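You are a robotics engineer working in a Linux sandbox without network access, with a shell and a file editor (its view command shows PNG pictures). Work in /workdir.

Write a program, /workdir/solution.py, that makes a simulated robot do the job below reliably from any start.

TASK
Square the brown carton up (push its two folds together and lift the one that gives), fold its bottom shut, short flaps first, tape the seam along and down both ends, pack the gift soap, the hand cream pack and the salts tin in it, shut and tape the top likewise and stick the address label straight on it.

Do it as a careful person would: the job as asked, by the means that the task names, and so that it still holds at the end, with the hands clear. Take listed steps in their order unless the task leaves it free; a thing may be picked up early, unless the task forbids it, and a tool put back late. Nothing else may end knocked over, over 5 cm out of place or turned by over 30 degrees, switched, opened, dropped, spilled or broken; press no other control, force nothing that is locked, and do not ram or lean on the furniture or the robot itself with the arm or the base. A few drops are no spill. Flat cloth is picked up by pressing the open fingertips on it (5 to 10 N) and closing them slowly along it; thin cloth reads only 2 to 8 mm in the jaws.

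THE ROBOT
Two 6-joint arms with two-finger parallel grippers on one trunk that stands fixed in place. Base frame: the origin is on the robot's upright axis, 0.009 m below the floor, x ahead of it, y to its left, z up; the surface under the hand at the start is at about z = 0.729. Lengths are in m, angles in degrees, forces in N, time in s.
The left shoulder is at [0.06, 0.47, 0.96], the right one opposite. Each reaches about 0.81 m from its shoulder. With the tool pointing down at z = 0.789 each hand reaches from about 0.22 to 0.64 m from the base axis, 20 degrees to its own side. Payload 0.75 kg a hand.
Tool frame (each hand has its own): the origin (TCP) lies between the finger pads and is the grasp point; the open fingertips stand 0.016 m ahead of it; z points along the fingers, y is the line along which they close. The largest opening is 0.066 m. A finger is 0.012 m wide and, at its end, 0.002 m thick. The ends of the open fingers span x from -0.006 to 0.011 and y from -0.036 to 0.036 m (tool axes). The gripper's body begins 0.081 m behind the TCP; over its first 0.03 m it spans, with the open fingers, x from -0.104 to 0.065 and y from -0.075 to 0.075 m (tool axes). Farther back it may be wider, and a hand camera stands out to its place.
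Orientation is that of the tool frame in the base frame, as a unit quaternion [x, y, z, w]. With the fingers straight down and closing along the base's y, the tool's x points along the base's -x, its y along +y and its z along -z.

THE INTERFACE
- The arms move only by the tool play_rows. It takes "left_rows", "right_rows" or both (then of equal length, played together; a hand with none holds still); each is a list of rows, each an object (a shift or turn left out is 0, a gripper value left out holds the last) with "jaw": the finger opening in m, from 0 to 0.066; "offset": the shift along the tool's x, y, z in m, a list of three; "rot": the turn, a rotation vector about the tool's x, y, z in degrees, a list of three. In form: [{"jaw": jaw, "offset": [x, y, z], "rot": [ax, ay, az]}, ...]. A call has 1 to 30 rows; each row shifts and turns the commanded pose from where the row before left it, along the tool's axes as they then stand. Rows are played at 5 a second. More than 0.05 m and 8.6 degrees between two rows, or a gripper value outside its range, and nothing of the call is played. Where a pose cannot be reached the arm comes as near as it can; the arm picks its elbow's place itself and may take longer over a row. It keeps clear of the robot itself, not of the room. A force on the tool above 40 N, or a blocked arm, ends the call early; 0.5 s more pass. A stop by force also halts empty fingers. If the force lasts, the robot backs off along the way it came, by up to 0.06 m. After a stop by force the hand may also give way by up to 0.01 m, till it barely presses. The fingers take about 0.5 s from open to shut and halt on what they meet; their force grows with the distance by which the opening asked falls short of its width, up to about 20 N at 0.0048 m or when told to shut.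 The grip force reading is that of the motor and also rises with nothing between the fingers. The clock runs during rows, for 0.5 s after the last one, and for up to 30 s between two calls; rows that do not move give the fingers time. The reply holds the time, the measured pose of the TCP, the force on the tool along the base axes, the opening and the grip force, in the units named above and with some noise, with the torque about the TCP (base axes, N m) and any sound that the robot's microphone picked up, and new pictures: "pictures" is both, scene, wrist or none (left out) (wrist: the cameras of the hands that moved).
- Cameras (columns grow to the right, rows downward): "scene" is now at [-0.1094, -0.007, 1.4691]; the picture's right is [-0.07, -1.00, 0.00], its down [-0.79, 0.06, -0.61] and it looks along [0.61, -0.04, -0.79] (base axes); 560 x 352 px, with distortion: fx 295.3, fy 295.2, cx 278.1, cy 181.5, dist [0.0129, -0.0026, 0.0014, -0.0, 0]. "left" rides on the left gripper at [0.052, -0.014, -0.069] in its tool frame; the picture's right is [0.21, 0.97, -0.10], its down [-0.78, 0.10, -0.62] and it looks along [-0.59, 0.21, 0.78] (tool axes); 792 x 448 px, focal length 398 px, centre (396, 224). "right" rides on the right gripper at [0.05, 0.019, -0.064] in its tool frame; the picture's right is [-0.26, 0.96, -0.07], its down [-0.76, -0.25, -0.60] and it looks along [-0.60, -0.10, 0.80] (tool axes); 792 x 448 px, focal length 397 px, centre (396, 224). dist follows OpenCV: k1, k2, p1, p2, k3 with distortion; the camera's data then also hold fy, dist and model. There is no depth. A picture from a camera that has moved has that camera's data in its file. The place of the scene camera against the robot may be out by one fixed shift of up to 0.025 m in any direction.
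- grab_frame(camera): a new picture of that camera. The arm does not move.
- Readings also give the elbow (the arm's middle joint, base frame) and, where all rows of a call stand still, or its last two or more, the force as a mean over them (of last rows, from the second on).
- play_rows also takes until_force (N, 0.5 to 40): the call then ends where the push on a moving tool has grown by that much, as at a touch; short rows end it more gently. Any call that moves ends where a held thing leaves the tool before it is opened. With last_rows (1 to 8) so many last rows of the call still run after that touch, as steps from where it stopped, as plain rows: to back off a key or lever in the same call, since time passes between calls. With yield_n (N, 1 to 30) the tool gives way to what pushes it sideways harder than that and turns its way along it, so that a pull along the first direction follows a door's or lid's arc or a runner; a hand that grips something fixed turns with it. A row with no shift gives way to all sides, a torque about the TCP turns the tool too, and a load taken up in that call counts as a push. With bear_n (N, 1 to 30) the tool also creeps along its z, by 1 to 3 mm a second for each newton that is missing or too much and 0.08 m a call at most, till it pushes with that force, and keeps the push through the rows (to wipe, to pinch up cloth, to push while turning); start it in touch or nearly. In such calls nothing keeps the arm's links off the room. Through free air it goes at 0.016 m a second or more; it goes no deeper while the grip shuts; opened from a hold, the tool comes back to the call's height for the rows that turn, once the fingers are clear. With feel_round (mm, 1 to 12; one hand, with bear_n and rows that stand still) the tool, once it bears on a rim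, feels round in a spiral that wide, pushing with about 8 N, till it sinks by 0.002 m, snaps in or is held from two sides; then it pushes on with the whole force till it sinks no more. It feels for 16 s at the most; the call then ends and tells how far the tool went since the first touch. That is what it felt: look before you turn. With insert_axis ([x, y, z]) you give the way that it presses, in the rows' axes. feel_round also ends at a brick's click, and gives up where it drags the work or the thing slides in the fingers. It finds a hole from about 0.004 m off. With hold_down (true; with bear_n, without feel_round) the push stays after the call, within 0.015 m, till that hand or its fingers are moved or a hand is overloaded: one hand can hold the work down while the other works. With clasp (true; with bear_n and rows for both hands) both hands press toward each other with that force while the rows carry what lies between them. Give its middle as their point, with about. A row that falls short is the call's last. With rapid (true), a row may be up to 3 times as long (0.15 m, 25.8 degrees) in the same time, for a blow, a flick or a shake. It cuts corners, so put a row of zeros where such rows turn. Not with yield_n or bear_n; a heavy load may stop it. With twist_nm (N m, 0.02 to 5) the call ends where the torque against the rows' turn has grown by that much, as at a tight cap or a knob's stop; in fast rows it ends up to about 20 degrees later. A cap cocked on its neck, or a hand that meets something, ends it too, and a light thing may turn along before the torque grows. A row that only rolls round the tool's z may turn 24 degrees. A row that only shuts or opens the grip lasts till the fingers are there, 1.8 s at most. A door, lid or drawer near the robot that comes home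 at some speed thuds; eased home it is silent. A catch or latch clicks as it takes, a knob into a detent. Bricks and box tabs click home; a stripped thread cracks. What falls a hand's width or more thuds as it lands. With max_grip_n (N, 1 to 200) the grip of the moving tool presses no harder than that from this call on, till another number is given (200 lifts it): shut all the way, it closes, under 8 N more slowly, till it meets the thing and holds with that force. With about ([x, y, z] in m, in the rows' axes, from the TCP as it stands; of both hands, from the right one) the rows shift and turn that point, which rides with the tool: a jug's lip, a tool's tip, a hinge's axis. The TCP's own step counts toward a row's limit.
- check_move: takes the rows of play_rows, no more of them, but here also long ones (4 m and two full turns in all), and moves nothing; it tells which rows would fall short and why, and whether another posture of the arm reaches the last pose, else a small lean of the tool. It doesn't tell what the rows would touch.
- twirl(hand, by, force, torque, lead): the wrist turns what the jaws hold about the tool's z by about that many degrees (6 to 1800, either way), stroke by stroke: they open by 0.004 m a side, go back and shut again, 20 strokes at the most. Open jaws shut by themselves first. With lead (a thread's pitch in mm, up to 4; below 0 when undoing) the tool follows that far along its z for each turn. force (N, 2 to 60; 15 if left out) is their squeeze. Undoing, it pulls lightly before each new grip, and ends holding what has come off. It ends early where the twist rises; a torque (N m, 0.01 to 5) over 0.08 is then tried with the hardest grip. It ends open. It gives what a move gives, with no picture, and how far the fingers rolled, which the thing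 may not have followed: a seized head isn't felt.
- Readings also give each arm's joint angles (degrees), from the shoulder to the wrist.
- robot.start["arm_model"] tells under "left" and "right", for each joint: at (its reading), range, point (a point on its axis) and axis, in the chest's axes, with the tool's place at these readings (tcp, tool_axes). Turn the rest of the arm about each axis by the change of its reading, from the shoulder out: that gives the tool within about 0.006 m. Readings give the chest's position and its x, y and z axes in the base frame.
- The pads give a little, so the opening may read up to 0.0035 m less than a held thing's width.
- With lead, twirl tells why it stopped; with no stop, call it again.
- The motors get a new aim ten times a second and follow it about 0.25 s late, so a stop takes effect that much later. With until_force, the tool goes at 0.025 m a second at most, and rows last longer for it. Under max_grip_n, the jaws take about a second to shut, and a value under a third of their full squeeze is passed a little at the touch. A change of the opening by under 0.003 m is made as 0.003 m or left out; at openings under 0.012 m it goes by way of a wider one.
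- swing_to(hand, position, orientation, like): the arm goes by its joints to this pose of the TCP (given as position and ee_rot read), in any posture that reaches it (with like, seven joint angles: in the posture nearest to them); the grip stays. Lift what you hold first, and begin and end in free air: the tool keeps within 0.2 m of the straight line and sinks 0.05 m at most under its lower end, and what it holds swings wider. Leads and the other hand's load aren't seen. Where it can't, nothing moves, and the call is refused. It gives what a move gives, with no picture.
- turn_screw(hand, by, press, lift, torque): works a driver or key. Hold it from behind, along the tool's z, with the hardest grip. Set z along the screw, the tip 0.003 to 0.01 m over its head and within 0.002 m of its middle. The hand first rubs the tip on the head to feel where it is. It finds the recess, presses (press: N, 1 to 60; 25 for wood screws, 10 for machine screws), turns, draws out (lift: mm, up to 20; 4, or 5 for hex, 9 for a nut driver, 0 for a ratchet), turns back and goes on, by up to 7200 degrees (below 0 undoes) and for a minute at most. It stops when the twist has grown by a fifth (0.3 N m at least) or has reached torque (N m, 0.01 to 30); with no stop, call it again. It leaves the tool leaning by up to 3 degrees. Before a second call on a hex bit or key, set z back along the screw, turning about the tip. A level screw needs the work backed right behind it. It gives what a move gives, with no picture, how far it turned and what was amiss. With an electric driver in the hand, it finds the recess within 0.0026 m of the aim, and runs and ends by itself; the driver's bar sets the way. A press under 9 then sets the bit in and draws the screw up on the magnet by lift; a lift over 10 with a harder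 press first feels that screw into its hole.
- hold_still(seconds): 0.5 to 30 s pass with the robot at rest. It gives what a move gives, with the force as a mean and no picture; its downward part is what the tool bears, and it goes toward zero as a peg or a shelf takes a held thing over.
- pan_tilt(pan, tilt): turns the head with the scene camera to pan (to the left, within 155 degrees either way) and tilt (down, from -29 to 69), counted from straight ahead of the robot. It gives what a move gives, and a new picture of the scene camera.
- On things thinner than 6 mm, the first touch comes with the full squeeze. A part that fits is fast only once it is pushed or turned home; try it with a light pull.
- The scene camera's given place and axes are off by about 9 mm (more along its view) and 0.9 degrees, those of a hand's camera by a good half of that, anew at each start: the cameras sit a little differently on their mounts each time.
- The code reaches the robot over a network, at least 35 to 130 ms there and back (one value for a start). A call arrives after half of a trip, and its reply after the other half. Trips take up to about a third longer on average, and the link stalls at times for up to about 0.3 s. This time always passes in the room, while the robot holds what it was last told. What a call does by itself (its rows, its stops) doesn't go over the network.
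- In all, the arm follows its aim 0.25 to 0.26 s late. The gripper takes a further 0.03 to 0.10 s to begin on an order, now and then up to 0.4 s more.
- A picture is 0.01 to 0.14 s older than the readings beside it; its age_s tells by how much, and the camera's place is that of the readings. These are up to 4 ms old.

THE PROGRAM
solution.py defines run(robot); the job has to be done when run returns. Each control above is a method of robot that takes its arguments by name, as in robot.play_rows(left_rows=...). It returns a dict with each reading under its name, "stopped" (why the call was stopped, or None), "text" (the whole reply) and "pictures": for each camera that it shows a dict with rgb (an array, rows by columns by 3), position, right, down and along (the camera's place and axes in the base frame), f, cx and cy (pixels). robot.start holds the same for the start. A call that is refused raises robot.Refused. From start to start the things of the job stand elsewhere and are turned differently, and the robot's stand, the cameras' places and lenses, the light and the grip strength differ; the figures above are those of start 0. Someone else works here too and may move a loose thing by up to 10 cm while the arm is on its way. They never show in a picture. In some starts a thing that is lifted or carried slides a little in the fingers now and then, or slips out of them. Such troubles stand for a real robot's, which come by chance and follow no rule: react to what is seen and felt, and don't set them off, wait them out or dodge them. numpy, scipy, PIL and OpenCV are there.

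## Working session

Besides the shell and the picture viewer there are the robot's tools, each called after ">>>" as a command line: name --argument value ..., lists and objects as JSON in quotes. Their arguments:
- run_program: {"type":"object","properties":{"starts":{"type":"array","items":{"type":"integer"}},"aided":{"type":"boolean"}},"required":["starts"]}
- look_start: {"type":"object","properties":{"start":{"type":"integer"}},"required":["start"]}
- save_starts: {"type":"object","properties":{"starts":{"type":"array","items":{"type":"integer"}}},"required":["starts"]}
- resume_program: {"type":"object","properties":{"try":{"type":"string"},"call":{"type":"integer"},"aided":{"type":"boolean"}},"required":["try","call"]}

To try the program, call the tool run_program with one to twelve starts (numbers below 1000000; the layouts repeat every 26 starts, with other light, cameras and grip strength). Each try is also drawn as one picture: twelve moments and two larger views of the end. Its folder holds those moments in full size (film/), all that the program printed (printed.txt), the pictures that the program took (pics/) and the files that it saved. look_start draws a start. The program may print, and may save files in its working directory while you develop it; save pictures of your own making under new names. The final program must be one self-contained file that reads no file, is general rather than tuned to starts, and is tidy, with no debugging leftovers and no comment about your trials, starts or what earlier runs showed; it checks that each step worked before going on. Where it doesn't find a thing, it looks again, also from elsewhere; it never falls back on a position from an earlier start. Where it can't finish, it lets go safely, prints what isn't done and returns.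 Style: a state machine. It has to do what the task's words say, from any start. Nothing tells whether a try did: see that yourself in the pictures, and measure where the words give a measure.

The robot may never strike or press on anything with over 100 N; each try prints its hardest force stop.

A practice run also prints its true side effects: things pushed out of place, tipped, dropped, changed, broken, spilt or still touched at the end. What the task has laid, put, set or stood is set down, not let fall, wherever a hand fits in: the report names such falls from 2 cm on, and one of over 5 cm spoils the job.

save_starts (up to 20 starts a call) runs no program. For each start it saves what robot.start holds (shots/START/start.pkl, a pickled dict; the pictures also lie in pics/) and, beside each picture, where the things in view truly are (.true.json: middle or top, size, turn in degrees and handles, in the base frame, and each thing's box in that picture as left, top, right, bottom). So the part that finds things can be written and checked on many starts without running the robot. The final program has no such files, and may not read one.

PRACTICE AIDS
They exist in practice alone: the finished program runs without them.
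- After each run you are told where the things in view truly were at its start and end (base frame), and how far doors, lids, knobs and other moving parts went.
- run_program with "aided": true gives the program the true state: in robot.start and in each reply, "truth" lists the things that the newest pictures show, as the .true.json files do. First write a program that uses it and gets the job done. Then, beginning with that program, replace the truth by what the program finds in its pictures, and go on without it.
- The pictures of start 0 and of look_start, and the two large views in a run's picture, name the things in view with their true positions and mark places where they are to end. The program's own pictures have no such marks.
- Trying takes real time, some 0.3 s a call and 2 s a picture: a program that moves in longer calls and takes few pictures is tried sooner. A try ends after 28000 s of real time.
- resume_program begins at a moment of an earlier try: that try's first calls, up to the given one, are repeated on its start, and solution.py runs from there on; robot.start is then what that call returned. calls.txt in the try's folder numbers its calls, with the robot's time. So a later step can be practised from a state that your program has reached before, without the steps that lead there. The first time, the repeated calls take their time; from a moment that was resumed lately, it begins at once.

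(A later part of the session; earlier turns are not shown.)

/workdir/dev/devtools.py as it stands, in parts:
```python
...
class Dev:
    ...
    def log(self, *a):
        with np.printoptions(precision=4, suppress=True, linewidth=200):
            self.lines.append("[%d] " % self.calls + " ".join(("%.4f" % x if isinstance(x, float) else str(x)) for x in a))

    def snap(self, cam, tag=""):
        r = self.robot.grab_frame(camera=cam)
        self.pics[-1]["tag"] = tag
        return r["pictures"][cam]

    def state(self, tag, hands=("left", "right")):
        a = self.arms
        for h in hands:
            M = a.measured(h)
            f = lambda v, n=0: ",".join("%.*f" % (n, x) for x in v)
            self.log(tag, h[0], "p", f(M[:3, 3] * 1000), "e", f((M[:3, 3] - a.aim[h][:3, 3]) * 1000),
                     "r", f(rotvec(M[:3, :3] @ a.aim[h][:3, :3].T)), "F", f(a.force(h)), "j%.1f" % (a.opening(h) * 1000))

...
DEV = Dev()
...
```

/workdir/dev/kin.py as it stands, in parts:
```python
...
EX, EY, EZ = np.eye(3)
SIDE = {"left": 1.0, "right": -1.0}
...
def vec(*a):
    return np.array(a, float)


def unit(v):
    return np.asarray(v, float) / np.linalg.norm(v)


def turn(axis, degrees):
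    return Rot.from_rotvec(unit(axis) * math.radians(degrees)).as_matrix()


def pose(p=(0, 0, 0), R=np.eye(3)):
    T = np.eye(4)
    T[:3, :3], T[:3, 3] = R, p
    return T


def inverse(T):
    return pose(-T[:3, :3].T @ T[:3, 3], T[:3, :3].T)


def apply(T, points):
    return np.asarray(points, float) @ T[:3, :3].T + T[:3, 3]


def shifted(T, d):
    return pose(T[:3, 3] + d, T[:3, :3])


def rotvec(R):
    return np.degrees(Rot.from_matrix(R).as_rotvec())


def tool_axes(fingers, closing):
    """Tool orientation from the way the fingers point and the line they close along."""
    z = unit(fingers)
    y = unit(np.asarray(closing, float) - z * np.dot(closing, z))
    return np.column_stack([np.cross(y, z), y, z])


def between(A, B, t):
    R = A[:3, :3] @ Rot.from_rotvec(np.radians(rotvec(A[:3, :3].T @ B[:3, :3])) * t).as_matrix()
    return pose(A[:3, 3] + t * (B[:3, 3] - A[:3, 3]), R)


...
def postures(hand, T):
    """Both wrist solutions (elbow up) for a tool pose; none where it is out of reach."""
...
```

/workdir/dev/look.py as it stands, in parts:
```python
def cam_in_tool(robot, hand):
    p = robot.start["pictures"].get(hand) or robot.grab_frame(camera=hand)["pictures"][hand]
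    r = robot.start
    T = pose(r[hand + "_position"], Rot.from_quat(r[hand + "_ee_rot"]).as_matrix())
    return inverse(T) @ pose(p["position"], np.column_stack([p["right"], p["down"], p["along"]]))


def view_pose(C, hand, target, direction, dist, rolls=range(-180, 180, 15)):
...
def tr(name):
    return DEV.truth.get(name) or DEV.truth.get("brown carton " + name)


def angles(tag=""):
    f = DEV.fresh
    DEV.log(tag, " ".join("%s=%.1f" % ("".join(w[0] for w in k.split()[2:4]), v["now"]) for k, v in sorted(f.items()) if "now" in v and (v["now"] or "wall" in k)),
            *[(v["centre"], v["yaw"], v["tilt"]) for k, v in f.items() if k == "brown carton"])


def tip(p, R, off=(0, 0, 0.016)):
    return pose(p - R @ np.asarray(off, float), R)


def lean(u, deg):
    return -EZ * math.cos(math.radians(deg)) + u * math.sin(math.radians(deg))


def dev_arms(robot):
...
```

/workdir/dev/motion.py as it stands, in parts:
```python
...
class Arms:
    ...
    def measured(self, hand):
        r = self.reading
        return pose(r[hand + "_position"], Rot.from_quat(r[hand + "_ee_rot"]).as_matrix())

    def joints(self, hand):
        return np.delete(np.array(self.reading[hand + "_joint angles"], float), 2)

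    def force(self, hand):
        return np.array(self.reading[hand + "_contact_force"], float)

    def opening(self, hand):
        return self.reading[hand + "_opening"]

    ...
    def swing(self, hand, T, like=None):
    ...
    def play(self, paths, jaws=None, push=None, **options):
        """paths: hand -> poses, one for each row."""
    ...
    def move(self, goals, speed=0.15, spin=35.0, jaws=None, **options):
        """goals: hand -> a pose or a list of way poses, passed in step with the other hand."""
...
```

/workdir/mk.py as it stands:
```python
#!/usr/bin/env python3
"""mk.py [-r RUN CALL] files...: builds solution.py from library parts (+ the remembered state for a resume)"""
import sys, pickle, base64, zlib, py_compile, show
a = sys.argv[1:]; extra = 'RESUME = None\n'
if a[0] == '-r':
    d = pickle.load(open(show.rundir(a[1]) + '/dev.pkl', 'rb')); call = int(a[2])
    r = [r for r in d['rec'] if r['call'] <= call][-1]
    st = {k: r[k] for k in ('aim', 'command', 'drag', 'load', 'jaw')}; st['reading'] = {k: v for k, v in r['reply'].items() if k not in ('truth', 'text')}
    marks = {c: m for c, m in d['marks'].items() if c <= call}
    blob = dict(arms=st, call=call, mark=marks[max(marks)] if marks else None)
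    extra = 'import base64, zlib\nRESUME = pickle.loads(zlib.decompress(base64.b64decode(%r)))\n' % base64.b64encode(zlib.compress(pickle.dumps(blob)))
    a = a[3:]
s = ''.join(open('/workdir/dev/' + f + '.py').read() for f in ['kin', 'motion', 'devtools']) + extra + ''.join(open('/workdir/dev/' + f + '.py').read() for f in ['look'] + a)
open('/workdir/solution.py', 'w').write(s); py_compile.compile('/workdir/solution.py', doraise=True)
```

View /workdir/tmp/a.png

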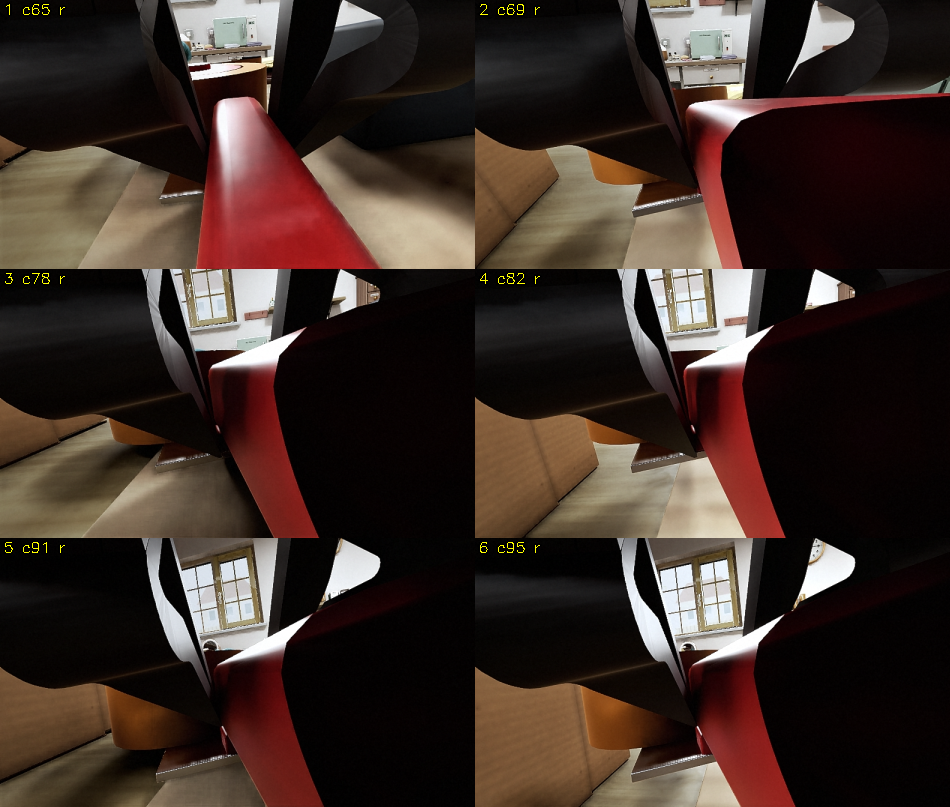

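```bash
cd /workdir
cat >> dev/look.py << 'EOF'


GRASP = pose((-0.036, -0.018, -0.006), tool_axes(lean(EX, 40), EY))
ROLLER = vec(0.141, -0.050, 0)


def gun_pose(p, t, th):
    x = lean(-t, th); z = np.cross(EZ, t)
    return tip(p, np.column_stack([x, np.cross(z, x), z]), ROLLER)


def true_gun(A):
    g = DEV.fresh.get("red tape gun")
    if not g:
        return None
    G = A.measured("right") @ inverse(GRASP)
    a = unit(G[:3, :3] @ vec(-0.094, -0.018, 0)); b = unit(np.array(g["handles"][0]) - g["centre"])
    return pose(g["centre"], Rot.from_rotvec(np.cross(a, b)).as_matrix() @ G[:3, :3])


def roller(A, tag=""):
    G = true_gun(A); N = A.measured("right") @ inverse(GRASP)
    f = lambda v, n=0: ",".join("%.*f" % (n, x) for x in v)
    DEV.log(tag, "aim", f(apply(A.aim["right"] @ inverse(GRASP), ROLLER) * 1000), "read", f(apply(N, ROLLER) * 1000), *(["true", f(apply(G, ROLLER) * 1000), "rot", f(rotvec(G[:3, :3] @ N[:3, :3].T))] if G is not None else []), "F", f(A.force("right")), "j%.1f" % (A.opening("right") * 1000))
    return None if G is None else apply(G, ROLLER)
EOF
cat > dev/x.py << 'EOF'


def experiment(robot):
    A = dev_arms(robot)
    DEV.snap("scene")
    t = -EX
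    at = lambda p, th: gun_pose(vec(*p), t, th) @ GRASP
    A.move({"right": shifted(A.aim["right"], 0.15 * EZ)}, push={"right": 3.5 * EZ})
    T = at((0.5, -0.26, 0.84), 15); DEV.log(postures("right", T), A.joints("right"))
    A.swing("right", T); roller(A, "swung")
    C = cam_in_tool(robot, "left")
    A.move({"left": shifted(A.aim["left"], 0.1 * EZ)})
    A.swing("left", view_pose(C, "left", (0.45, -0.26, 0.76), (0.25, -1, -0.9), 0.33)[1])
    A.move({"right": at((0.5, -0.26, 0.79), 15)}, speed=0.05); e = roller(A, "low") - vec(0.5, -0.26, 0.79)
    DEV.snap("left")
    p = vec(0.5, -0.26, 0.735 + 0.0123) - e
    A.move({"right": at(p, 15)}, speed=0.03); roller(A, "touch")
    A.move({"right": at(p - 0.008 * EZ, 15)}, speed=0.03); roller(A, "press")
    for k in range(1, 4):
        A.move({"right": at(p - 0.008 * EZ + t * 0.03 * k, 15)}, speed=0.03); roller(A, "go")
    DEV.snap("left")
    for th in (-10, -30, -45, -55, -65):
        A.move({"right": at(p - 0.008 * EZ + t * 0.09, th)}, speed=0.08); roller(A, "tilt%d" % th)
    DEV.snap("left")
    A.move({"right": at(p + 0.05 * EZ + t * 0.09, -30)}, speed=0.08); roller(A, "up")
    DEV.snap("left"); DEV.snap("scene")
EOF
./mk.py -r 20 80 x
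```

```text
(no output)
```

>>> resume_program --try "runs/020_start19" --call 80 --aided true

```text
start 19: the program ran to its end; ended at 162 s after 17 calls; force stops 0; side effects: parcel gun is still touched; picture: runs/021_start19/film.png
truly, at the start (base frame, m): brown carton middle [0.35, 0.069, 0.729], turned -87.0 degrees; gift soap middle [0.319, 0.418, 0.749], turned 69.0 degrees; brown carton inside top [0.306, 0.066, 0.806], turned -87.0 degrees; hand cream pack middle [0.413, 0.371, 0.75], turned 53.0 degrees; salts tin middle [0.483, 0.356, 0.754], turned -176.0 degrees; address label middle [0.461, -0.417, 0.811], turned -81.0 degrees; brown carton back wall middle [0.359, -0.081, 0.738], turned to 178.0 degrees (shut 90.0, open 0.0); order tray middle [0.399, 0.384, 0.733], turned -110.0 degrees; brown carton left wall middle [0.348, 0.104, 0.736], turned to 2.0 degrees (shut 90.0, open 0.0); brown carton back bottom flap middle [0.27, -0.086, 0.738], turned to 0.0 degrees (shut 90.0, open 0.0); brown carton back top flap middle [0.448, -0.075, 0.738], turned to 0.0 degrees (shut 90.0, open 0.0); brown carton front bottom flap middle [0.261, 0.064, 0.729], turned to 0.0 degrees (shut 90.0, open 0.0); brown carton front top flap middle [0.439, 0.074, 0.729], turned to 0.0 degrees (shut 90.0, open 0.0); brown carton left bottom flap middle [0.263, 0.099, 0.736], turned to 0.0 degrees (shut 90.0, open 0.0); brown carton left top flap middle [0.433, 0.109, 0.736], turned to 0.0 degrees (shut 90.0, open 0.0); red tape gun middle [0.431, -0.274, 0.764], turned 9.0 degrees
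truly, at the end (base frame, m): brown carton middle [0.38, 0.01, 0.729], turned -80.0 degrees; gift soap middle [0.321, 0.418, 0.749], turned 69.0 degrees; hand cream pack middle [0.416, 0.371, 0.75], turned 54.0 degrees; salts tin middle [0.485, 0.356, 0.754], turned -176.0 degrees; address label middle [0.461, -0.417, 0.811], turned -81.0 degrees; red tape gun middle [0.54, -0.244, 0.824], turned -146.0 degrees; brown carton back wall middle [0.378, 0.017, 0.883], turned to 87.4 degrees (shut 90.0, open 0.0); brown carton back top flap middle [0.466, 0.033, 0.883], turned to 0.1 degrees (shut 90.0, open 0.0); brown carton right wall middle [0.399, -0.097, 0.806], turned to 92.6 degrees (shut 90.0, open 0.0); brown carton right top flap middle [0.482, -0.082, 0.806], turned to 0.0 degrees (shut 90.0, open 0.0); brown carton back bottom flap middle [0.291, 0.001, 0.883], turned to 0.1 degrees (shut 90.0, open 0.0); brown carton right bottom flap middle [0.315, -0.112, 0.806], turned to 0.1 degrees (shut 90.0, open 0.0); tape board middle [0.445, -0.348, 0.731], turned -81.0 degrees; label feeder middle [0.487, -0.412, 0.773], turned -81.0 degrees; brown carton front top flap middle [0.467, 0.026, 0.729], turned to 0.0 degrees (shut 90.0, open 0.0); brown carton left top flap middle [0.443, 0.139, 0.806], turned to -0.1 degrees (shut 90.0, open 0.0)
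truly, parts that move: brown carton back wall turns from 90 (shut) to 0 (open) degrees: 178 at the start, 87.4 to 178 on the way, 87.4 at the end; brown carton left wall turns from 90 (shut) to 0 (open) degrees: 2 at the start, 2 to 92.6 on the way, 92.6 at the end; brown carton back bottom flap turns from 90 (shut) to 0 (open) degrees: 0 at the start, 0 to 0.1 on the way, 0.1 at the end; brown carton back top flap turns from 90 (shut) to 0 (open) degrees: 0 at the start, 0 to 0.1 on the way, 0.1 at the end; brown carton front bottom flap turns from 90 (shut) to 0 (open) degrees: 0 at the start, 0 to 0.3 on the way, 0.3 at the end; brown carton front top flap turns from 90 (shut) to 0 (open) degrees: 0 at the start, 0 to 0 on the way, 0 at the end; brown carton left bottom flap turns from 90 (shut) to 0 (open) degrees: 0 at the start, -0.1 to 0 on the way, -0.1 at the end; brown carton left top flap turns from 90 (shut) to 0 (open) degrees: 0 at the start, -0.1 to 0 on the way, -0.1 at the end
   ~~~~~~~~~^^^^^^^^^^^^^^^^^^^^^^^^
  File "solution.py", line 195, in play
    commands = {h: [self.command[h]] + self._commands(h, p, (push or {}).get(h)) for h, p in paths.items()}
                                       ~~~~~~~~~~~~~~^^^^^^^^^^^^^^^^^^^^^^^^^^^
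  File "solution.py", line 184, in _commands
    before, q = q, nearest_posture(hand, T, q)
                   ~~~~~~~~~~~~~~~^^^^^^^^^^^^
  File "solution.py", line 133, in nearest_posture
    raise Trouble(f"the {hand} arm cannot reach {np.round(T[:3, 3], 3)}")
<run_path>.Trouble: the right arm cannot reach [ 0.564 -0.23   0.837]
```

```bash
cd /workdir && ./lg && ./show.py l 2 3 4 5 -c 2 -s 0.9
```

```text
[82] [array([ 9.1044, 10.6069, 98.9863, 56.175 , 61.4999, 67.4693]), array([   9.1044,   10.6069,   98.9863, -123.825 ,  -61.4999, -112.5307])] [ 35.5 -13.4 128.3 -27.3  30.4  40. ]
[83] swung aim 500,-260,840 read 493,-258,843 true 496,-287,832 rot -9,-2,-4 F -13,-2,-6 j21.8
[87] low aim 500,-260,790 read 499,-256,793 true 501,-284,781 rot -9,-2,-4 F 1,0,2 j21.8
[89] touch aim 499,-236,756 read 501,-233,761 true 501,-259,749 rot -8,-2,-4 F -7,-2,3 j21.8
[90] press aim 499,-236,748 read 501,-228,760 true 502,-258,749 rot -9,-2,-5 F -3,-2,8 j21.8
[91] go aim 469,-236,748 read 478,-232,758 true 479,-265,749 rot -10,-2,-5 F 12,2,0 j21.8
[92] go aim 439,-236,748 read 449,-232,757 true 450,-269,749 rot -11,-3,-6 F 12,2,-0 j21.8
[93] go aim 409,-236,748 read 418,-232,757 true 420,-270,749 rot -12,-3,-6 F 12,2,-1 j21.8
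[95] tilt-10 aim 409,-236,748 read 407,-234,752 true 410,-300,749 rot -23,-4,-0 F -13,-2,-1 j21.8
[96] tilt-30 aim 409,-236,748 read 406,-231,754 true 409,-296,749 rot -22,-3,8 F -19,-2,1 j21.8
[97] tilt-45 aim 409,-236,748 read 409,-227,768 true 413,-297,765 rot -21,-2,14 F -21,-2,11 j22.1
[97] Traceback (most recent call last):
  File "solution.py", line 330, in run
    experiment(robot)
    ~~~~~~~~~~^^^^^^^
  File "solution.py", line 445, in experiment
    A.move({"right": at(p - 0.008 * EZ + t * 0.09, th)}, speed=0.08); roller(A, "tilt%d" % th)
    ~~~~~~^^^^^^^^^^^^^^^^^^^^^^^^^^^^^^^^^^^^^^^^^^^^^^^^^^^^^^^^^^
  File "solution.py", line 241, in move
    return self.play(paths, jaws, **options)
           ~~~~~~~~~^^^^^^^^^^^^^^^^^^^^^^^^
  File "solution.py", line 195, in play
    commands = {h: [self.command[h]] + self._commands(h, p, (push or {}).get(h)) for h, p in paths.items()}
                                       ~~~~~~~~~~~~~~^^^^^^^^^^^^^^^^^^^^^^^^^^^
  File "solution.py", line 184, in _commands
    before, q = q, nearest_posture(hand, T, q)
                   ~~~~~~~~~~~~~~~^^^^^^^^^^^^
  File "solution.py", line 133, in nearest_posture
    raise Trouble(f"the {hand} arm cannot reach {np.round(T[:3, 3], 3)}")
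<run_path>.Trouble: the right arm cannot reach [ 0.564 -0.23   0.837]
```

View /workdir/tmp/a.png

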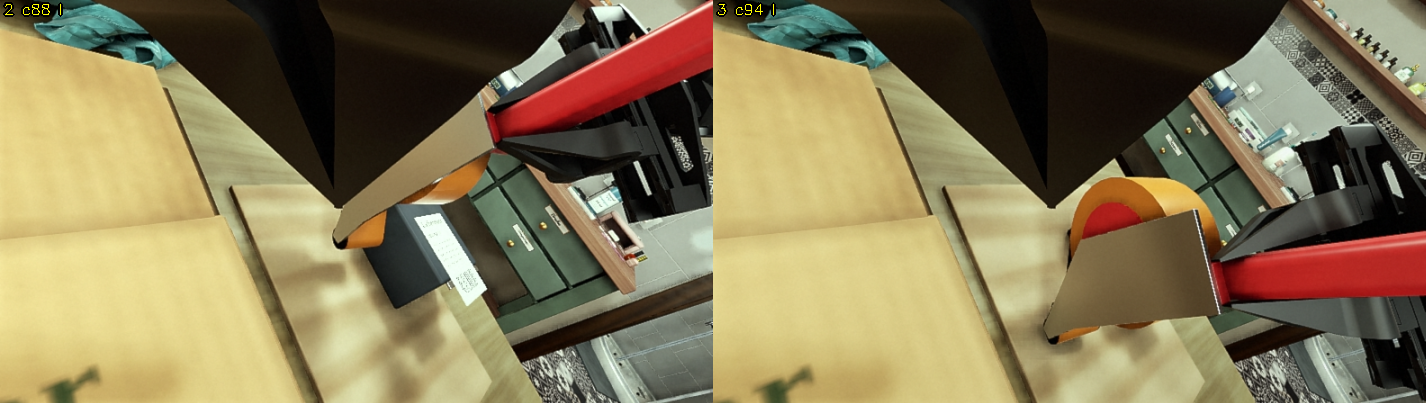

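```bash
cd /workdir && cat > dev/x.py << 'EOF'


def experiment(robot):
    global GRASP
    A = dev_arms(robot)
    DEV.snap("scene")
    t = -turn(EZ, 10) @ EX; u = turn(EZ, 10) @ EY
    c = vec(0.378, 0.017, 0.885)
    at = lambda p, th: gun_pose(vec(*p), t, th) @ GRASP
    p = c - 0.06 * u - 0.04 * t + 0.0123 * EZ
    A.move({"right": [at((0.5, -0.26, 0.94), 15), at(p + 0.03 * EZ, 15)]}); roller(A, "over")
    GRASP = inverse(true_gun(A)) @ A.measured("right"); DEV.log(GRASP)
    A.move({"right": at(p + 0.02 * EZ, 15)}); roller(A, "over")
    A.move({"left": shifted(A.aim["left"], 0.1 * EZ)}, jaws={"left": 0.066})
    L = tip(c + 0.1 * u, tool_axes(lean(-u, 30), -t))
    A.swing("left", shifted(L, 0.04 * EZ))
    A.move({"left": L}, speed=0.04); A.play({"left": [L] * 3}, push={"left": -8 * EZ}); DEV.state("hold", ["left"]); angles()
    DEV.snap("left")
    A.move({"right": at(p, 15)}, speed=0.03); roller(A, "touch")
    A.play({"right": [at(p, 15)] * 4}, push={"right": -1.5 * EZ}); roller(A, "press"); angles()
    for k in range(1, 4):
        A.move({"right": at(p + t * 0.027 * k, 15)}, speed=0.03); roller(A, "go"); angles()
    DEV.snap("left"); DEV.snap("scene")
    A.move({"right": at(p + 0.04 * EZ + t * 0.08, 15)}, speed=0.03, push={"right": 3.5 * EZ}); roller(A, "up"); angles()
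    DEV.snap("left"); DEV.snap("scene")
    DEV.log([k for k in DEV.fresh])
EOF
./mk.py -r 21 83 x
```

```text
(no output)
```

>>> resume_program --try "runs/021_start19" --call 83 --aided true

```text
start 19: the program ran to its end; ended at 164 s after 18 calls; force stops 0; side effects: parcel gun is still touched; parcel back is still touched; picture: runs/022_start19/film.png
truly, at the start (base frame, m): brown carton middle [0.35, 0.069, 0.729], turned -87.0 degrees; gift soap middle [0.319, 0.418, 0.749], turned 69.0 degrees; brown carton inside top [0.306, 0.066, 0.806], turned -87.0 degrees; hand cream pack middle [0.413, 0.371, 0.75], turned 53.0 degrees; salts tin middle [0.483, 0.356, 0.754], turned -176.0 degrees; address label middle [0.461, -0.417, 0.811], turned -81.0 degrees; brown carton back wall middle [0.359, -0.081, 0.738], turned to 178.0 degrees (shut 90.0, open 0.0); order tray middle [0.399, 0.384, 0.733], turned -110.0 degrees; brown carton left wall middle [0.348, 0.104, 0.736], turned to 2.0 degrees (shut 90.0, open 0.0); brown carton back bottom flap middle [0.27, -0.086, 0.738], turned to 0.0 degrees (shut 90.0, open 0.0); brown carton back top flap middle [0.448, -0.075, 0.738], turned to 0.0 degrees (shut 90.0, open 0.0); brown carton front bottom flap middle [0.261, 0.064, 0.729], turned to 0.0 degrees (shut 90.0, open 0.0); brown carton front top flap middle [0.439, 0.074, 0.729], turned to 0.0 degrees (shut 90.0, open 0.0); brown carton left bottom flap middle [0.263, 0.099, 0.736], turned to 0.0 degrees (shut 90.0, open 0.0); brown carton left top flap middle [0.433, 0.109, 0.736], turned to 0.0 degrees (shut 90.0, open 0.0); red tape gun middle [0.431, -0.274, 0.764], turned 9.0 degrees
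truly, at the end (base frame, m): brown carton middle [0.379, 0.01, 0.729], turned -80.0 degrees; gift soap middle [0.321, 0.418, 0.749], turned 69.0 degrees; hand cream pack middle [0.416, 0.371, 0.75], turned 54.0 degrees; salts tin middle [0.485, 0.356, 0.754], turned -176.0 degrees; address label middle [0.461, -0.417, 0.811], turned -81.0 degrees; red tape gun middle [0.359, -0.047, 1.08], turned 8.0 degrees; brown carton left wall middle [0.359, 0.124, 0.806], turned to 92.9 degrees (shut 90.0, open 0.0); brown carton back wall middle [0.378, 0.018, 0.883], turned to 87.1 degrees (shut 90.0, open 0.0); brown carton left top flap middle [0.443, 0.139, 0.806], turned to -0.1 degrees (shut 90.0, open 0.0); brown carton left bottom flap middle [0.275, 0.109, 0.806], turned to -0.1 degrees (shut 90.0, open 0.0); brown carton back top flap middle [0.466, 0.033, 0.883], turned to 0.1 degrees (shut 90.0, open 0.0); brown carton back bottom flap middle [0.291, 0.002, 0.883], turned to 0.1 degrees (shut 90.0, open 0.0); brown carton front bottom flap middle [0.292, -0.006, 0.729], turned to 0.3 degrees (shut 90.0, open 0.0); brown carton right wall middle [0.398, -0.096, 0.806], turned to 92.9 degrees (shut 90.0, open 0.0); brown carton right bottom flap middle [0.315, -0.111, 0.806], turned to 0.1 degrees (shut 90.0, open 0.0); order tray middle [0.402, 0.384, 0.733], turned -110.0 degrees
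truly, parts that move: brown carton back wall turns from 90 (shut) to 0 (open) degrees: 178 at the start, 87.1 to 178 on the way, 87.1 at the end; brown carton left wall turns from 90 (shut) to 0 (open) degrees: 2 at the start, 2 to 92.9 on the way, 92.9 at the end; brown carton back bottom flap turns from 90 (shut) to 0 (open) degrees: 0 at the start, 0 to 0.1 on the way, 0.1 at the end; brown carton back top flap turns from 90 (shut) to 0 (open) degrees: 0 at the start, 0 to 0.1 on the way, 0.1 at the end; brown carton front bottom flap turns from 90 (shut) to 0 (open) degrees: 0 at the start, 0 to 0.3 on the way, 0.3 at the end; brown carton front top flap turns from 90 (shut) to 0 (open) degrees: 0 at the start, 0 to 0 on the way, 0 at the end; brown carton left bottom flap turns from 90 (shut) to 0 (open) degrees: 0 at the start, -0.1 to 0 on the way, -0.1 at the end; brown carton left top flap turns from 90 (shut) to 0 (open) degrees: 0 at the start, -0.1 to 0 on the way, -0.1 at the end
```

```bash
cd /workdir && ./lg && ./show.py l 2 3 4 5 -c 2 -s 0.9
```

```text
[85] over aim 428,-35,927 read 421,-33,932 true 432,-59,923 rot -9,-4,-4 F -8,-8,-7 j21.8
[85] [[-0.8646  0.042   0.5007 -0.0473]
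 [ 0.0179  0.9984 -0.0528 -0.0146]
 [-0.5022 -0.0367 -0.864  -0.0025]
 [ 0.      0.      0.      1.    ]]
[86] over aim 428,-35,917 read 426,-34,922 true 425,-34,919 rot -0,0,-0 F -0,1,0 j21.8
[90] hold l p 359,124,901 e 0,1,2 r -0,0,1 F -1,1,13 j65.5
[90]  bb=0.1 bt=0.1 bw=87.3 fb=0.3 lb=-0.1 lt=-0.1 lw=92.7 rw=92.7 ([0.38, 0.01, 0.729], -80.0, 0)
[92] touch aim 428,-35,897 read 425,-34,901 true 423,-32,898 rot 0,0,0 F 2,-0,2 j21.8
[93] press aim 428,-35,897 read 425,-34,900 true 424,-32,897 rot 0,-0,0 F -2,-1,6 j21.8
[93]  bb=0.1 bt=0.1 bw=87.2 fb=0.3 lb=-0.1 lt=-0.1 lw=92.8 rw=92.8 ([0.38, 0.01, 0.729], -80.0, 0)
[94] go aim 401,-40,897 read 407,-40,900 true 405,-39,898 rot 0,0,0 F 13,9,5 j21.8
[94]  bb=0.1 bt=0.1 bw=87.1 fb=0.3 lb=-0.1 lt=-0.1 lw=92.9 rw=92.9 ([0.379, 0.01, 0.729], -80.0, 0)
[95] go aim 375,-45,897 read 380,-45,900 true 378,-45,898 rot 0,-0,0 F 12,8,5 j21.8
[95]  bb=0.1 bt=0.1 bw=87.1 fb=0.3 lb=-0.1 lt=-0.1 lw=92.9 rw=92.9 ([0.379, 0.01, 0.729], -80.0, 0)
[96] go aim 348,-49,897 read 354,-50,899 true 352,-50,898 rot 0,0,0 F 12,8,5 j21.8
[96]  bb=0.1 bt=0.1 bw=87.1 fb=0.3 lb=-0.1 lt=-0.1 lw=92.9 rw=92.9 ([0.379, 0.01, 0.729], -80.0, 0)
[99] up aim 349,-49,937 read 344,-49,933 true 342,-49,930 rot 0,0,0 F 5,4,-10 j21.8
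[99]  bb=0.1 bt=0.1 bw=87.1 fb=0.3 lb=-0.1 lt=-0.1 lw=92.9 rw=92.9 ([0.379, 0.01, 0.729], -80.0, 0)
[101] ['brown carton', 'gift soap', 'hand cream pack', 'salts tin', 'address label', 'red tape gun', 'brown carton left wall', 'brown carton back wall', 'brown carton left top flap', 'brown carton left bottom flap', 'brown carton back top f
```

View /workdir/tmp/a.png

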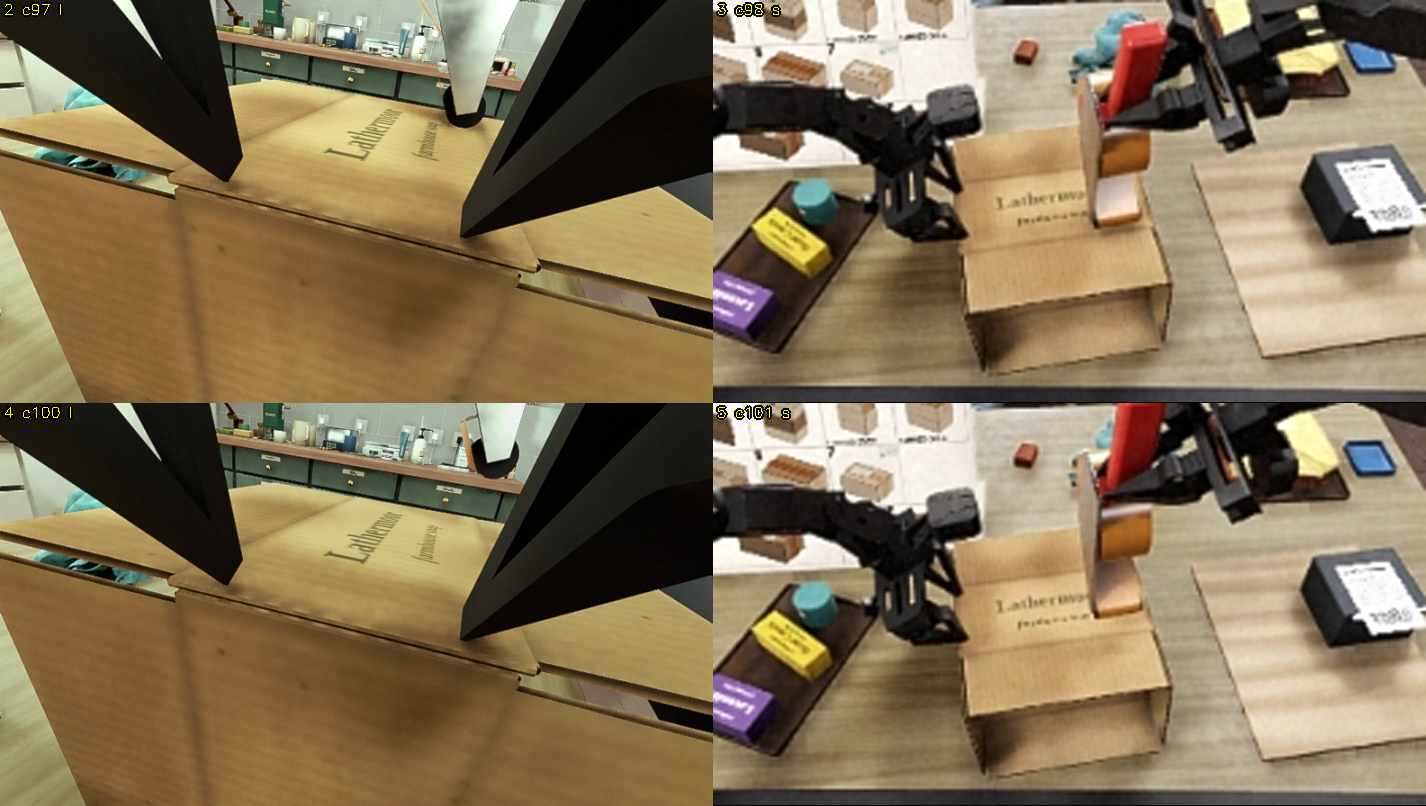

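```bash
cd /workdir && cat > dev/x.py << 'EOF'


def experiment(robot):
    global GRASP
    A = dev_arms(robot)
    DEV.snap("scene")
    v = turn(EZ, 10) @ EX; u = turn(EZ, 10) @ EY
    GRASP = inverse(true_gun(A)) @ A.measured("right")
    c = vec(0.398, -0.096, 0.806) - u * (0.002 + 0.0123)
    at = lambda p, a: tip(p, turn(EZ, 100 - a), ROLLER) @ GRASP
    A.move({"right": shifted(A.aim["right"], vec(0.05, -0.12, 0))})
    A.move({"right": [at(c - 0.05 * u + 0.1 * EZ, 25), at(c - 0.02 * u, 25)]}); e = roller(A, "near") - (c - 0.02 * u)
    c = c - e - 0.02 * v
    A.play({"left": [A.aim["left"]] * 3}, push={"left": -14 * EZ - 4 * u})
    A.move({"right": at(c, 25)}, speed=0.03); roller(A, "touch")
    A.play({"right": [at(c, 25)] * 8}, push={"right": 3.5 * EZ + 8 * u}); roller(A, "press"); angles()
    for k in range(1, 3):
        A.move({"right": at(c + v * 0.025 * k, 25)}, speed=0.03); roller(A, "go"); angles()
    DEV.snap("scene")
    A.move({"right": at(c + v * 0.05 - 0.04 * u, 25)}, speed=0.03, push={"right": 3.5 * EZ}); roller(A, "off"); angles()
    DEV.snap("scene")
    DEV.log(A.reading["text"][:600])
EOF
./mk.py -r 22 101 x
```

```text
(no output)
```

>>> resume_program --try "runs/022_start19" --call 101 --aided true

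```text
start 19: the program ran to its end; ended at 183 s after 11 calls; force stops 0; side effects: parcel gun is still touched; parcel back is still touched; picture: runs/023_start19/film.png
truly, at the start (base frame, m): brown carton middle [0.35, 0.069, 0.729], turned -87.0 degrees; gift soap middle [0.319, 0.418, 0.749], turned 69.0 degrees; brown carton inside top [0.306, 0.066, 0.806], turned -87.0 degrees; hand cream pack middle [0.413, 0.371, 0.75], turned 53.0 degrees; salts tin middle [0.483, 0.356, 0.754], turned -176.0 degrees; address label middle [0.461, -0.417, 0.811], turned -81.0 degrees; brown carton back wall middle [0.359, -0.081, 0.738], turned to 178.0 degrees (shut 90.0, open 0.0); order tray middle [0.399, 0.384, 0.733], turned -110.0 degrees; brown carton left wall middle [0.348, 0.104, 0.736], turned to 2.0 degrees (shut 90.0, open 0.0); brown carton back bottom flap middle [0.27, -0.086, 0.738], turned to 0.0 degrees (shut 90.0, open 0.0); brown carton back top flap middle [0.448, -0.075, 0.738], turned to 0.0 degrees (shut 90.0, open 0.0); brown carton front bottom flap middle [0.261, 0.064, 0.729], turned to 0.0 degrees (shut 90.0, open 0.0); brown carton front top flap middle [0.439, 0.074, 0.729], turned to 0.0 degrees (shut 90.0, open 0.0); brown carton left bottom flap middle [0.263, 0.099, 0.736], turned to 0.0 degrees (shut 90.0, open 0.0); brown carton left top flap middle [0.433, 0.109, 0.736], turned to 0.0 degrees (shut 90.0, open 0.0); red tape gun middle [0.431, -0.274, 0.764], turned 9.0 degrees
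truly, at the end (base frame, m): brown carton middle [0.388, 0.016, 0.729], turned -75.0 degrees; gift soap middle [0.321, 0.418, 0.749], turned 69.0 degrees; hand cream pack middle [0.416, 0.371, 0.75], turned 54.0 degrees; salts tin middle [0.485, 0.356, 0.754], turned -176.0 degrees; address label middle [0.461, -0.417, 0.811], turned -81.0 degrees; red tape gun middle [0.357, -0.264, 0.822], turned 75.0 degrees; brown carton left wall middle [0.358, 0.126, 0.806], turned to 91.6 degrees (shut 90.0, open 0.0); brown carton back wall middle [0.387, 0.021, 0.883], turned to 88.4 degrees (shut 90.0, open 0.0); tape board middle [0.445, -0.348, 0.731], turned -81.0 degrees; brown carton left top flap middle [0.44, 0.149, 0.806], turned to -0.1 degrees (shut 90.0, open 0.0); brown carton left bottom flap middle [0.276, 0.104, 0.806], turned to -0.1 degrees (shut 90.0, open 0.0); brown carton back top flap middle [0.472, 0.044, 0.883], turned to 0.1 degrees (shut 90.0, open 0.0); brown carton back bottom flap middle [0.301, -0.003, 0.883], turned to 0.1 degrees (shut 90.0, open 0.0); label feeder middle [0.487, -0.412, 0.773], turned -81.0 degrees; brown carton right bottom flap middle [0.335, -0.112, 0.806], turned to 0.1 degrees (shut 90.0, open 0.0); brown carton front bottom flap middle [0.302, -0.007, 0.729], turned to 0.3 degrees (shut 90.0, open 0.0)
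truly, parts that move: brown carton back wall turns from 90 (shut) to 0 (open) degrees: 178 at the start, 87.1 to 178 on the way, 88.4 at the end; brown carton left wall turns from 90 (shut) to 0 (open) degrees: 2 at the start, 2 to 92.9 on the way, 91.6 at the end; brown carton back bottom flap turns from 90 (shut) to 0 (open) degrees: 0 at the start, 0 to 0.1 on the way, 0.1 at the end; brown carton back top flap turns from 90 (shut) to 0 (open) degrees: 0 at the start, 0 to 0.1 on the way, 0.1 at the end; brown carton front bottom flap turns from 90 (shut) to 0 (open) degrees: 0 at the start, 0 to 0.3 on the way, 0.3 at the end; brown carton front top flap turns from 90 (shut) to 0 (open) degrees: 0 at the start, 0 to 0 on the way, 0 at the end; brown carton left bottom flap turns from 90 (shut) to 0 (open) degrees: 0 at the start, -0.1 to 0 on the way, -0.1 at the end; brown carton left top flap turns from 90 (shut) to 0 (open) degrees: 0 at the start, -0.1 to 0 on the way, -0.1 at the end
```

```bash
cd /workdir && ./lg && ./show.py l 1 2 -c 2 -s 0.9 --crop 240,110,420,240
```

```text
[104] near aim 404,-130,806 read 400,-132,805 true 387,-134,783 rot -7,0,0 F 2,-0,1 j21.8
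[106] touch aim 397,-109,829 read 403,-114,825 true 389,-115,804 rot -7,1,1 F 5,-1,-10 j21.8
[107] press aim 397,-109,829 read 406,-112,828 true 394,-115,806 rot -8,1,0 F 2,-5,-12 j21.8
[107]  bb=0.1 bt=0.1 bw=87.8 fb=0.3 lb=-0.1 lt=-0.1 lw=92.2 rb=0.1 rw=92.2 ([0.38, 0.01, 0.729], -80.0, 0)
[108] go aim 422,-105,829 read 424,-105,829 true 415,-109,808 rot -7,1,-1 F -8,-7,-0 j21.8
[108]  bb=0.1 bt=0.1 bw=88.1 lb=-0.1 lt=-0.1 lw=92.0 rb=0.1 rw=92.0 ([0.383, 0.013, 0.729], -78.0, 0)
[109] go aim 447,-100,829 read 447,-97,830 true 439,-101,808 rot -7,1,-1 F -9,-6,-0 j21.8
[109]  bb=0.1 bt=0.1 bw=88.4 lb=-0.1 lt=-0.1 lw=91.6 rb=0.1 rw=91.6 ([0.388, 0.016, 0.729], -75.0, 0)
[111] off aim 454,-140,829 read 451,-138,827 true 444,-143,804 rot -8,0,-1 F 9,4,-13 j21.8
[111]  bb=0.1 bt=0.1 bw=88.4 fb=0.3 lb=-0.1 lt=-0.1 lw=91.6 rb=0.1 ([0.388, 0.016, 0.729], -75.0, 0)
[112] time_s: 182.5
left_position: [0.3589, 0.1224, 0.9008]
left_ee_rot: [0.611, 0.747, -0.17, 0.201]
left_contact_force: [2.2, 0.8, 18.7]
left_moment: [0.02, 0.58, -0.24]
left_opening: 0.0653
left_gripper_force: 0.1
left_joint angles: [41.5, 12.8, 0.0, 110.8, 32.2, 35.9, -60.1]
left_elbow: [0.1529, 0.3868, 1.2391]
right_position: [0.3689, -0.3135, 0.8247]
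right_ee_rot: [-0.578, 0.773, 0.143, 0.22]
right_contact_force: [9.2, 4.0, -12.8]
right_moment: [-0.39, -0.24, -0.27]
right_opening: 0.0218
right_gripper_force: 25.3
right_joint angles: [12.7, 10.2, 0.0, 135.4, 58.3, 29.9, -111.5]
right_elbow: [0.
```

View /workdir/tmp/a.png

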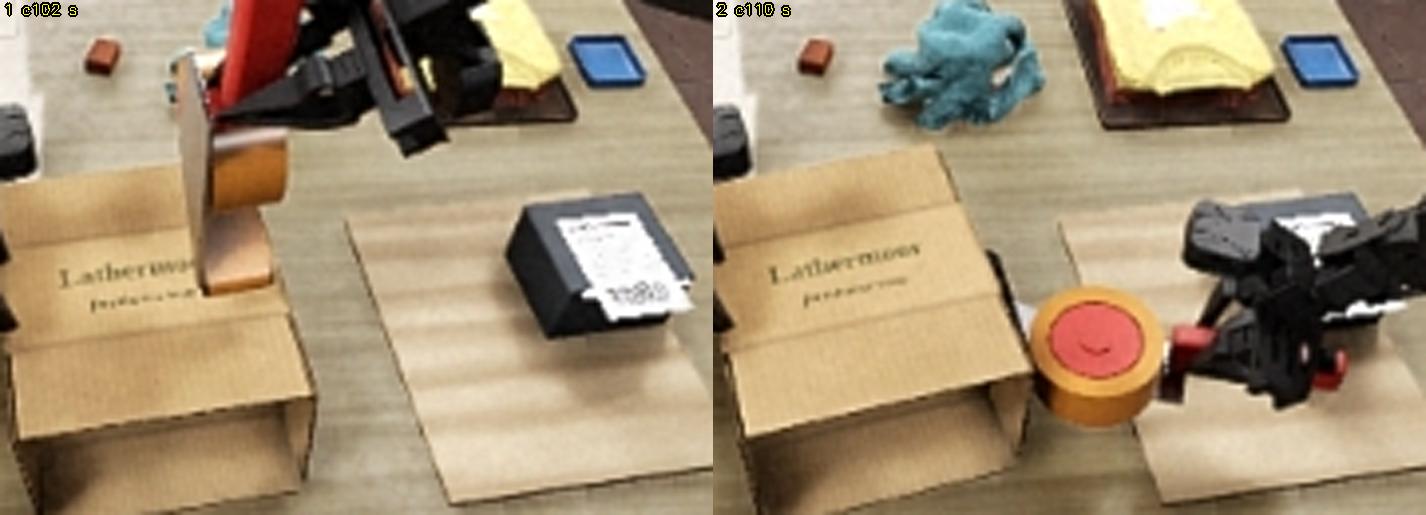

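```bash
cd /workdir && ./show.py l 3 -c 2 -s 0.9 --crop 290,140,410,220 && python3 -c "
import cv2,numpy as np
f=cv2.imread('runs/023_start19/film.png'); print(f.shape)
a=cv2.imread('tmp/a.png')
h=f.shape[0]
b=f[int(h*0.55):]
b=cv2.resize(b,None,fx=1400/b.shape[1],fy=1400/b.shape[1])
o=np.zeros((a.shape[0]+b.shape[0],1400,3),np.uint8); o[:a.shape[0],:a.shape[1]]=a; o[a.shape[0]:]=b
cv2.imwrite('tmp/a.png',o)"
```

```text
(1000, 1280, 3)
```

View /workdir/tmp/a.png

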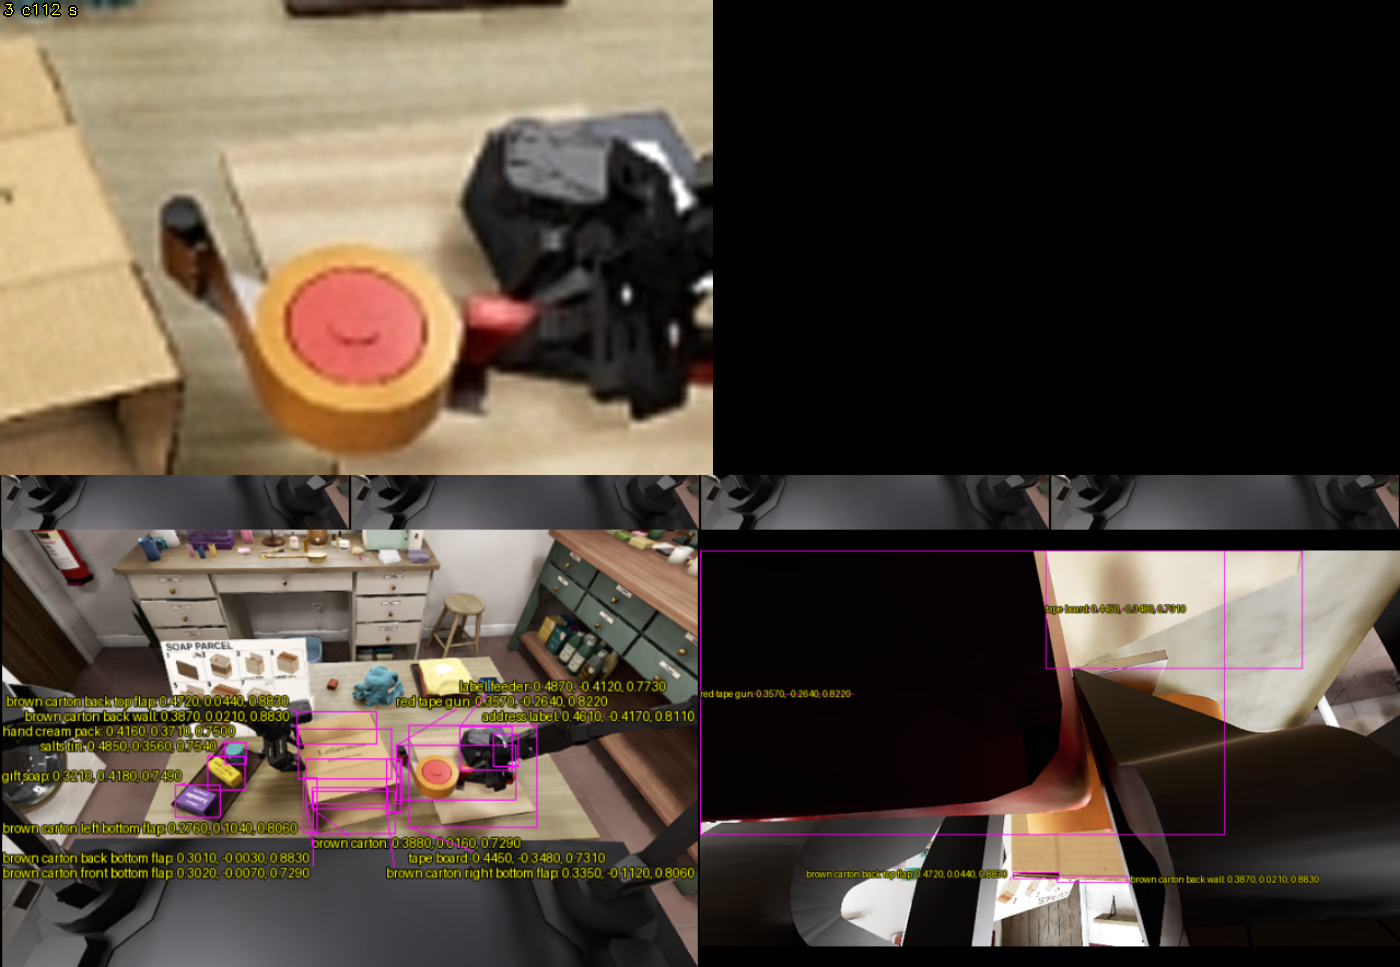

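```bash
cd /workdir
cat >> dev/look.py << 'EOF'


def carton():
    """x along the seam (toward the left wall), z toward the top flaps, origin in the middle"""
    f = DEV.truth
    g = lambda n: np.array(tr(n)["centre"])
    c = (g("brown carton") + g("back wall")) / 2
    z = -unit(tr("left wall")["axis"]); x = g("left wall") - g("right wall"); x = unit(x - z * (x @ z))
    return pose(c, np.column_stack([x, np.cross(z, x), z]))


def clasp_pose(K, point, normal, closing, beta, gap=0.0):
    R = turn(closing, beta) @ tool_axes(-np.asarray(normal, float), closing)
    return K @ tip(point + normal * (gap + 0.007 * abs(math.sin(math.radians(beta)))), R, (0.001, 0, 0.016))
EOF
cat > dev/x.py << 'EOF'


def experiment(robot):
    A = dev_arms(robot)
    DEV.snap("scene")
    K = carton(); DEV.log(K)
    up = K[:3, :3].T @ EZ
    def at(h, K, gap=0):
        s = SIDE[h]; n = s * EX
        side = unit(up - EZ)
        return clasp_pose(K, n * 0.112 + 0.025 * up, n, np.cross(n, side), 30, gap)
    A.move({h: shifted(A.aim[h], 0.06 * SIDE[h] * EY + 0.03 * EZ) for h in SIDE}, jaws={h: 0.066 for h in SIDE})
    for h in SIDE:
        DEV.log(at(h, K)[:3, 0], postures(h, at(h, K)))
        A.swing(h, shifted(at(h, K, 0.04), 0.1 * EZ))
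    A.move({h: at(h, K, 0.02) for h in SIDE})
    A.move({h: at(h, K, 0.0) for h in SIDE}, speed=0.03)
    A.play({h: [at(h, K)] * 4 for h in SIDE}, push={h: -7 * SIDE[h] * K[:3, 0] for h in SIDE}); DEV.state("clasp"); angles()
    E = pose((0.38, 0.0, 0.727 + 0.1255), np.column_stack([EY, np.cross(-EZ, EY), -EZ]))
    Ks = [shifted(K, 0.04 * EZ)] + [shifted(between(K, E, t), (0.04 - 0.025 * t + 0.035 * math.sin(math.pi * t)) * EZ) for t in np.linspace(0.125, 1, 8)]
    A.move({h: [at(h, k) for k in Ks] for h in SIDE}, speed=0.08, spin=30); DEV.state("turned"); angles(); DEV.snap("scene")
    A.move({h: at(h, E) for h in SIDE}, speed=0.03); DEV.state("down"); angles()
    A.play({h: [at(h, E)] * 3 for h in SIDE}, push={h: 0 * EX for h in SIDE})
    A.move({h: at(h, E, 0.03) for h in SIDE}, speed=0.04); DEV.snap("scene"); angles(); DEV.log(carton())
    DEV.snap("left"); DEV.snap("right")
EOF
./mk.py -r 18 59 x
```

```text
(no output)
```

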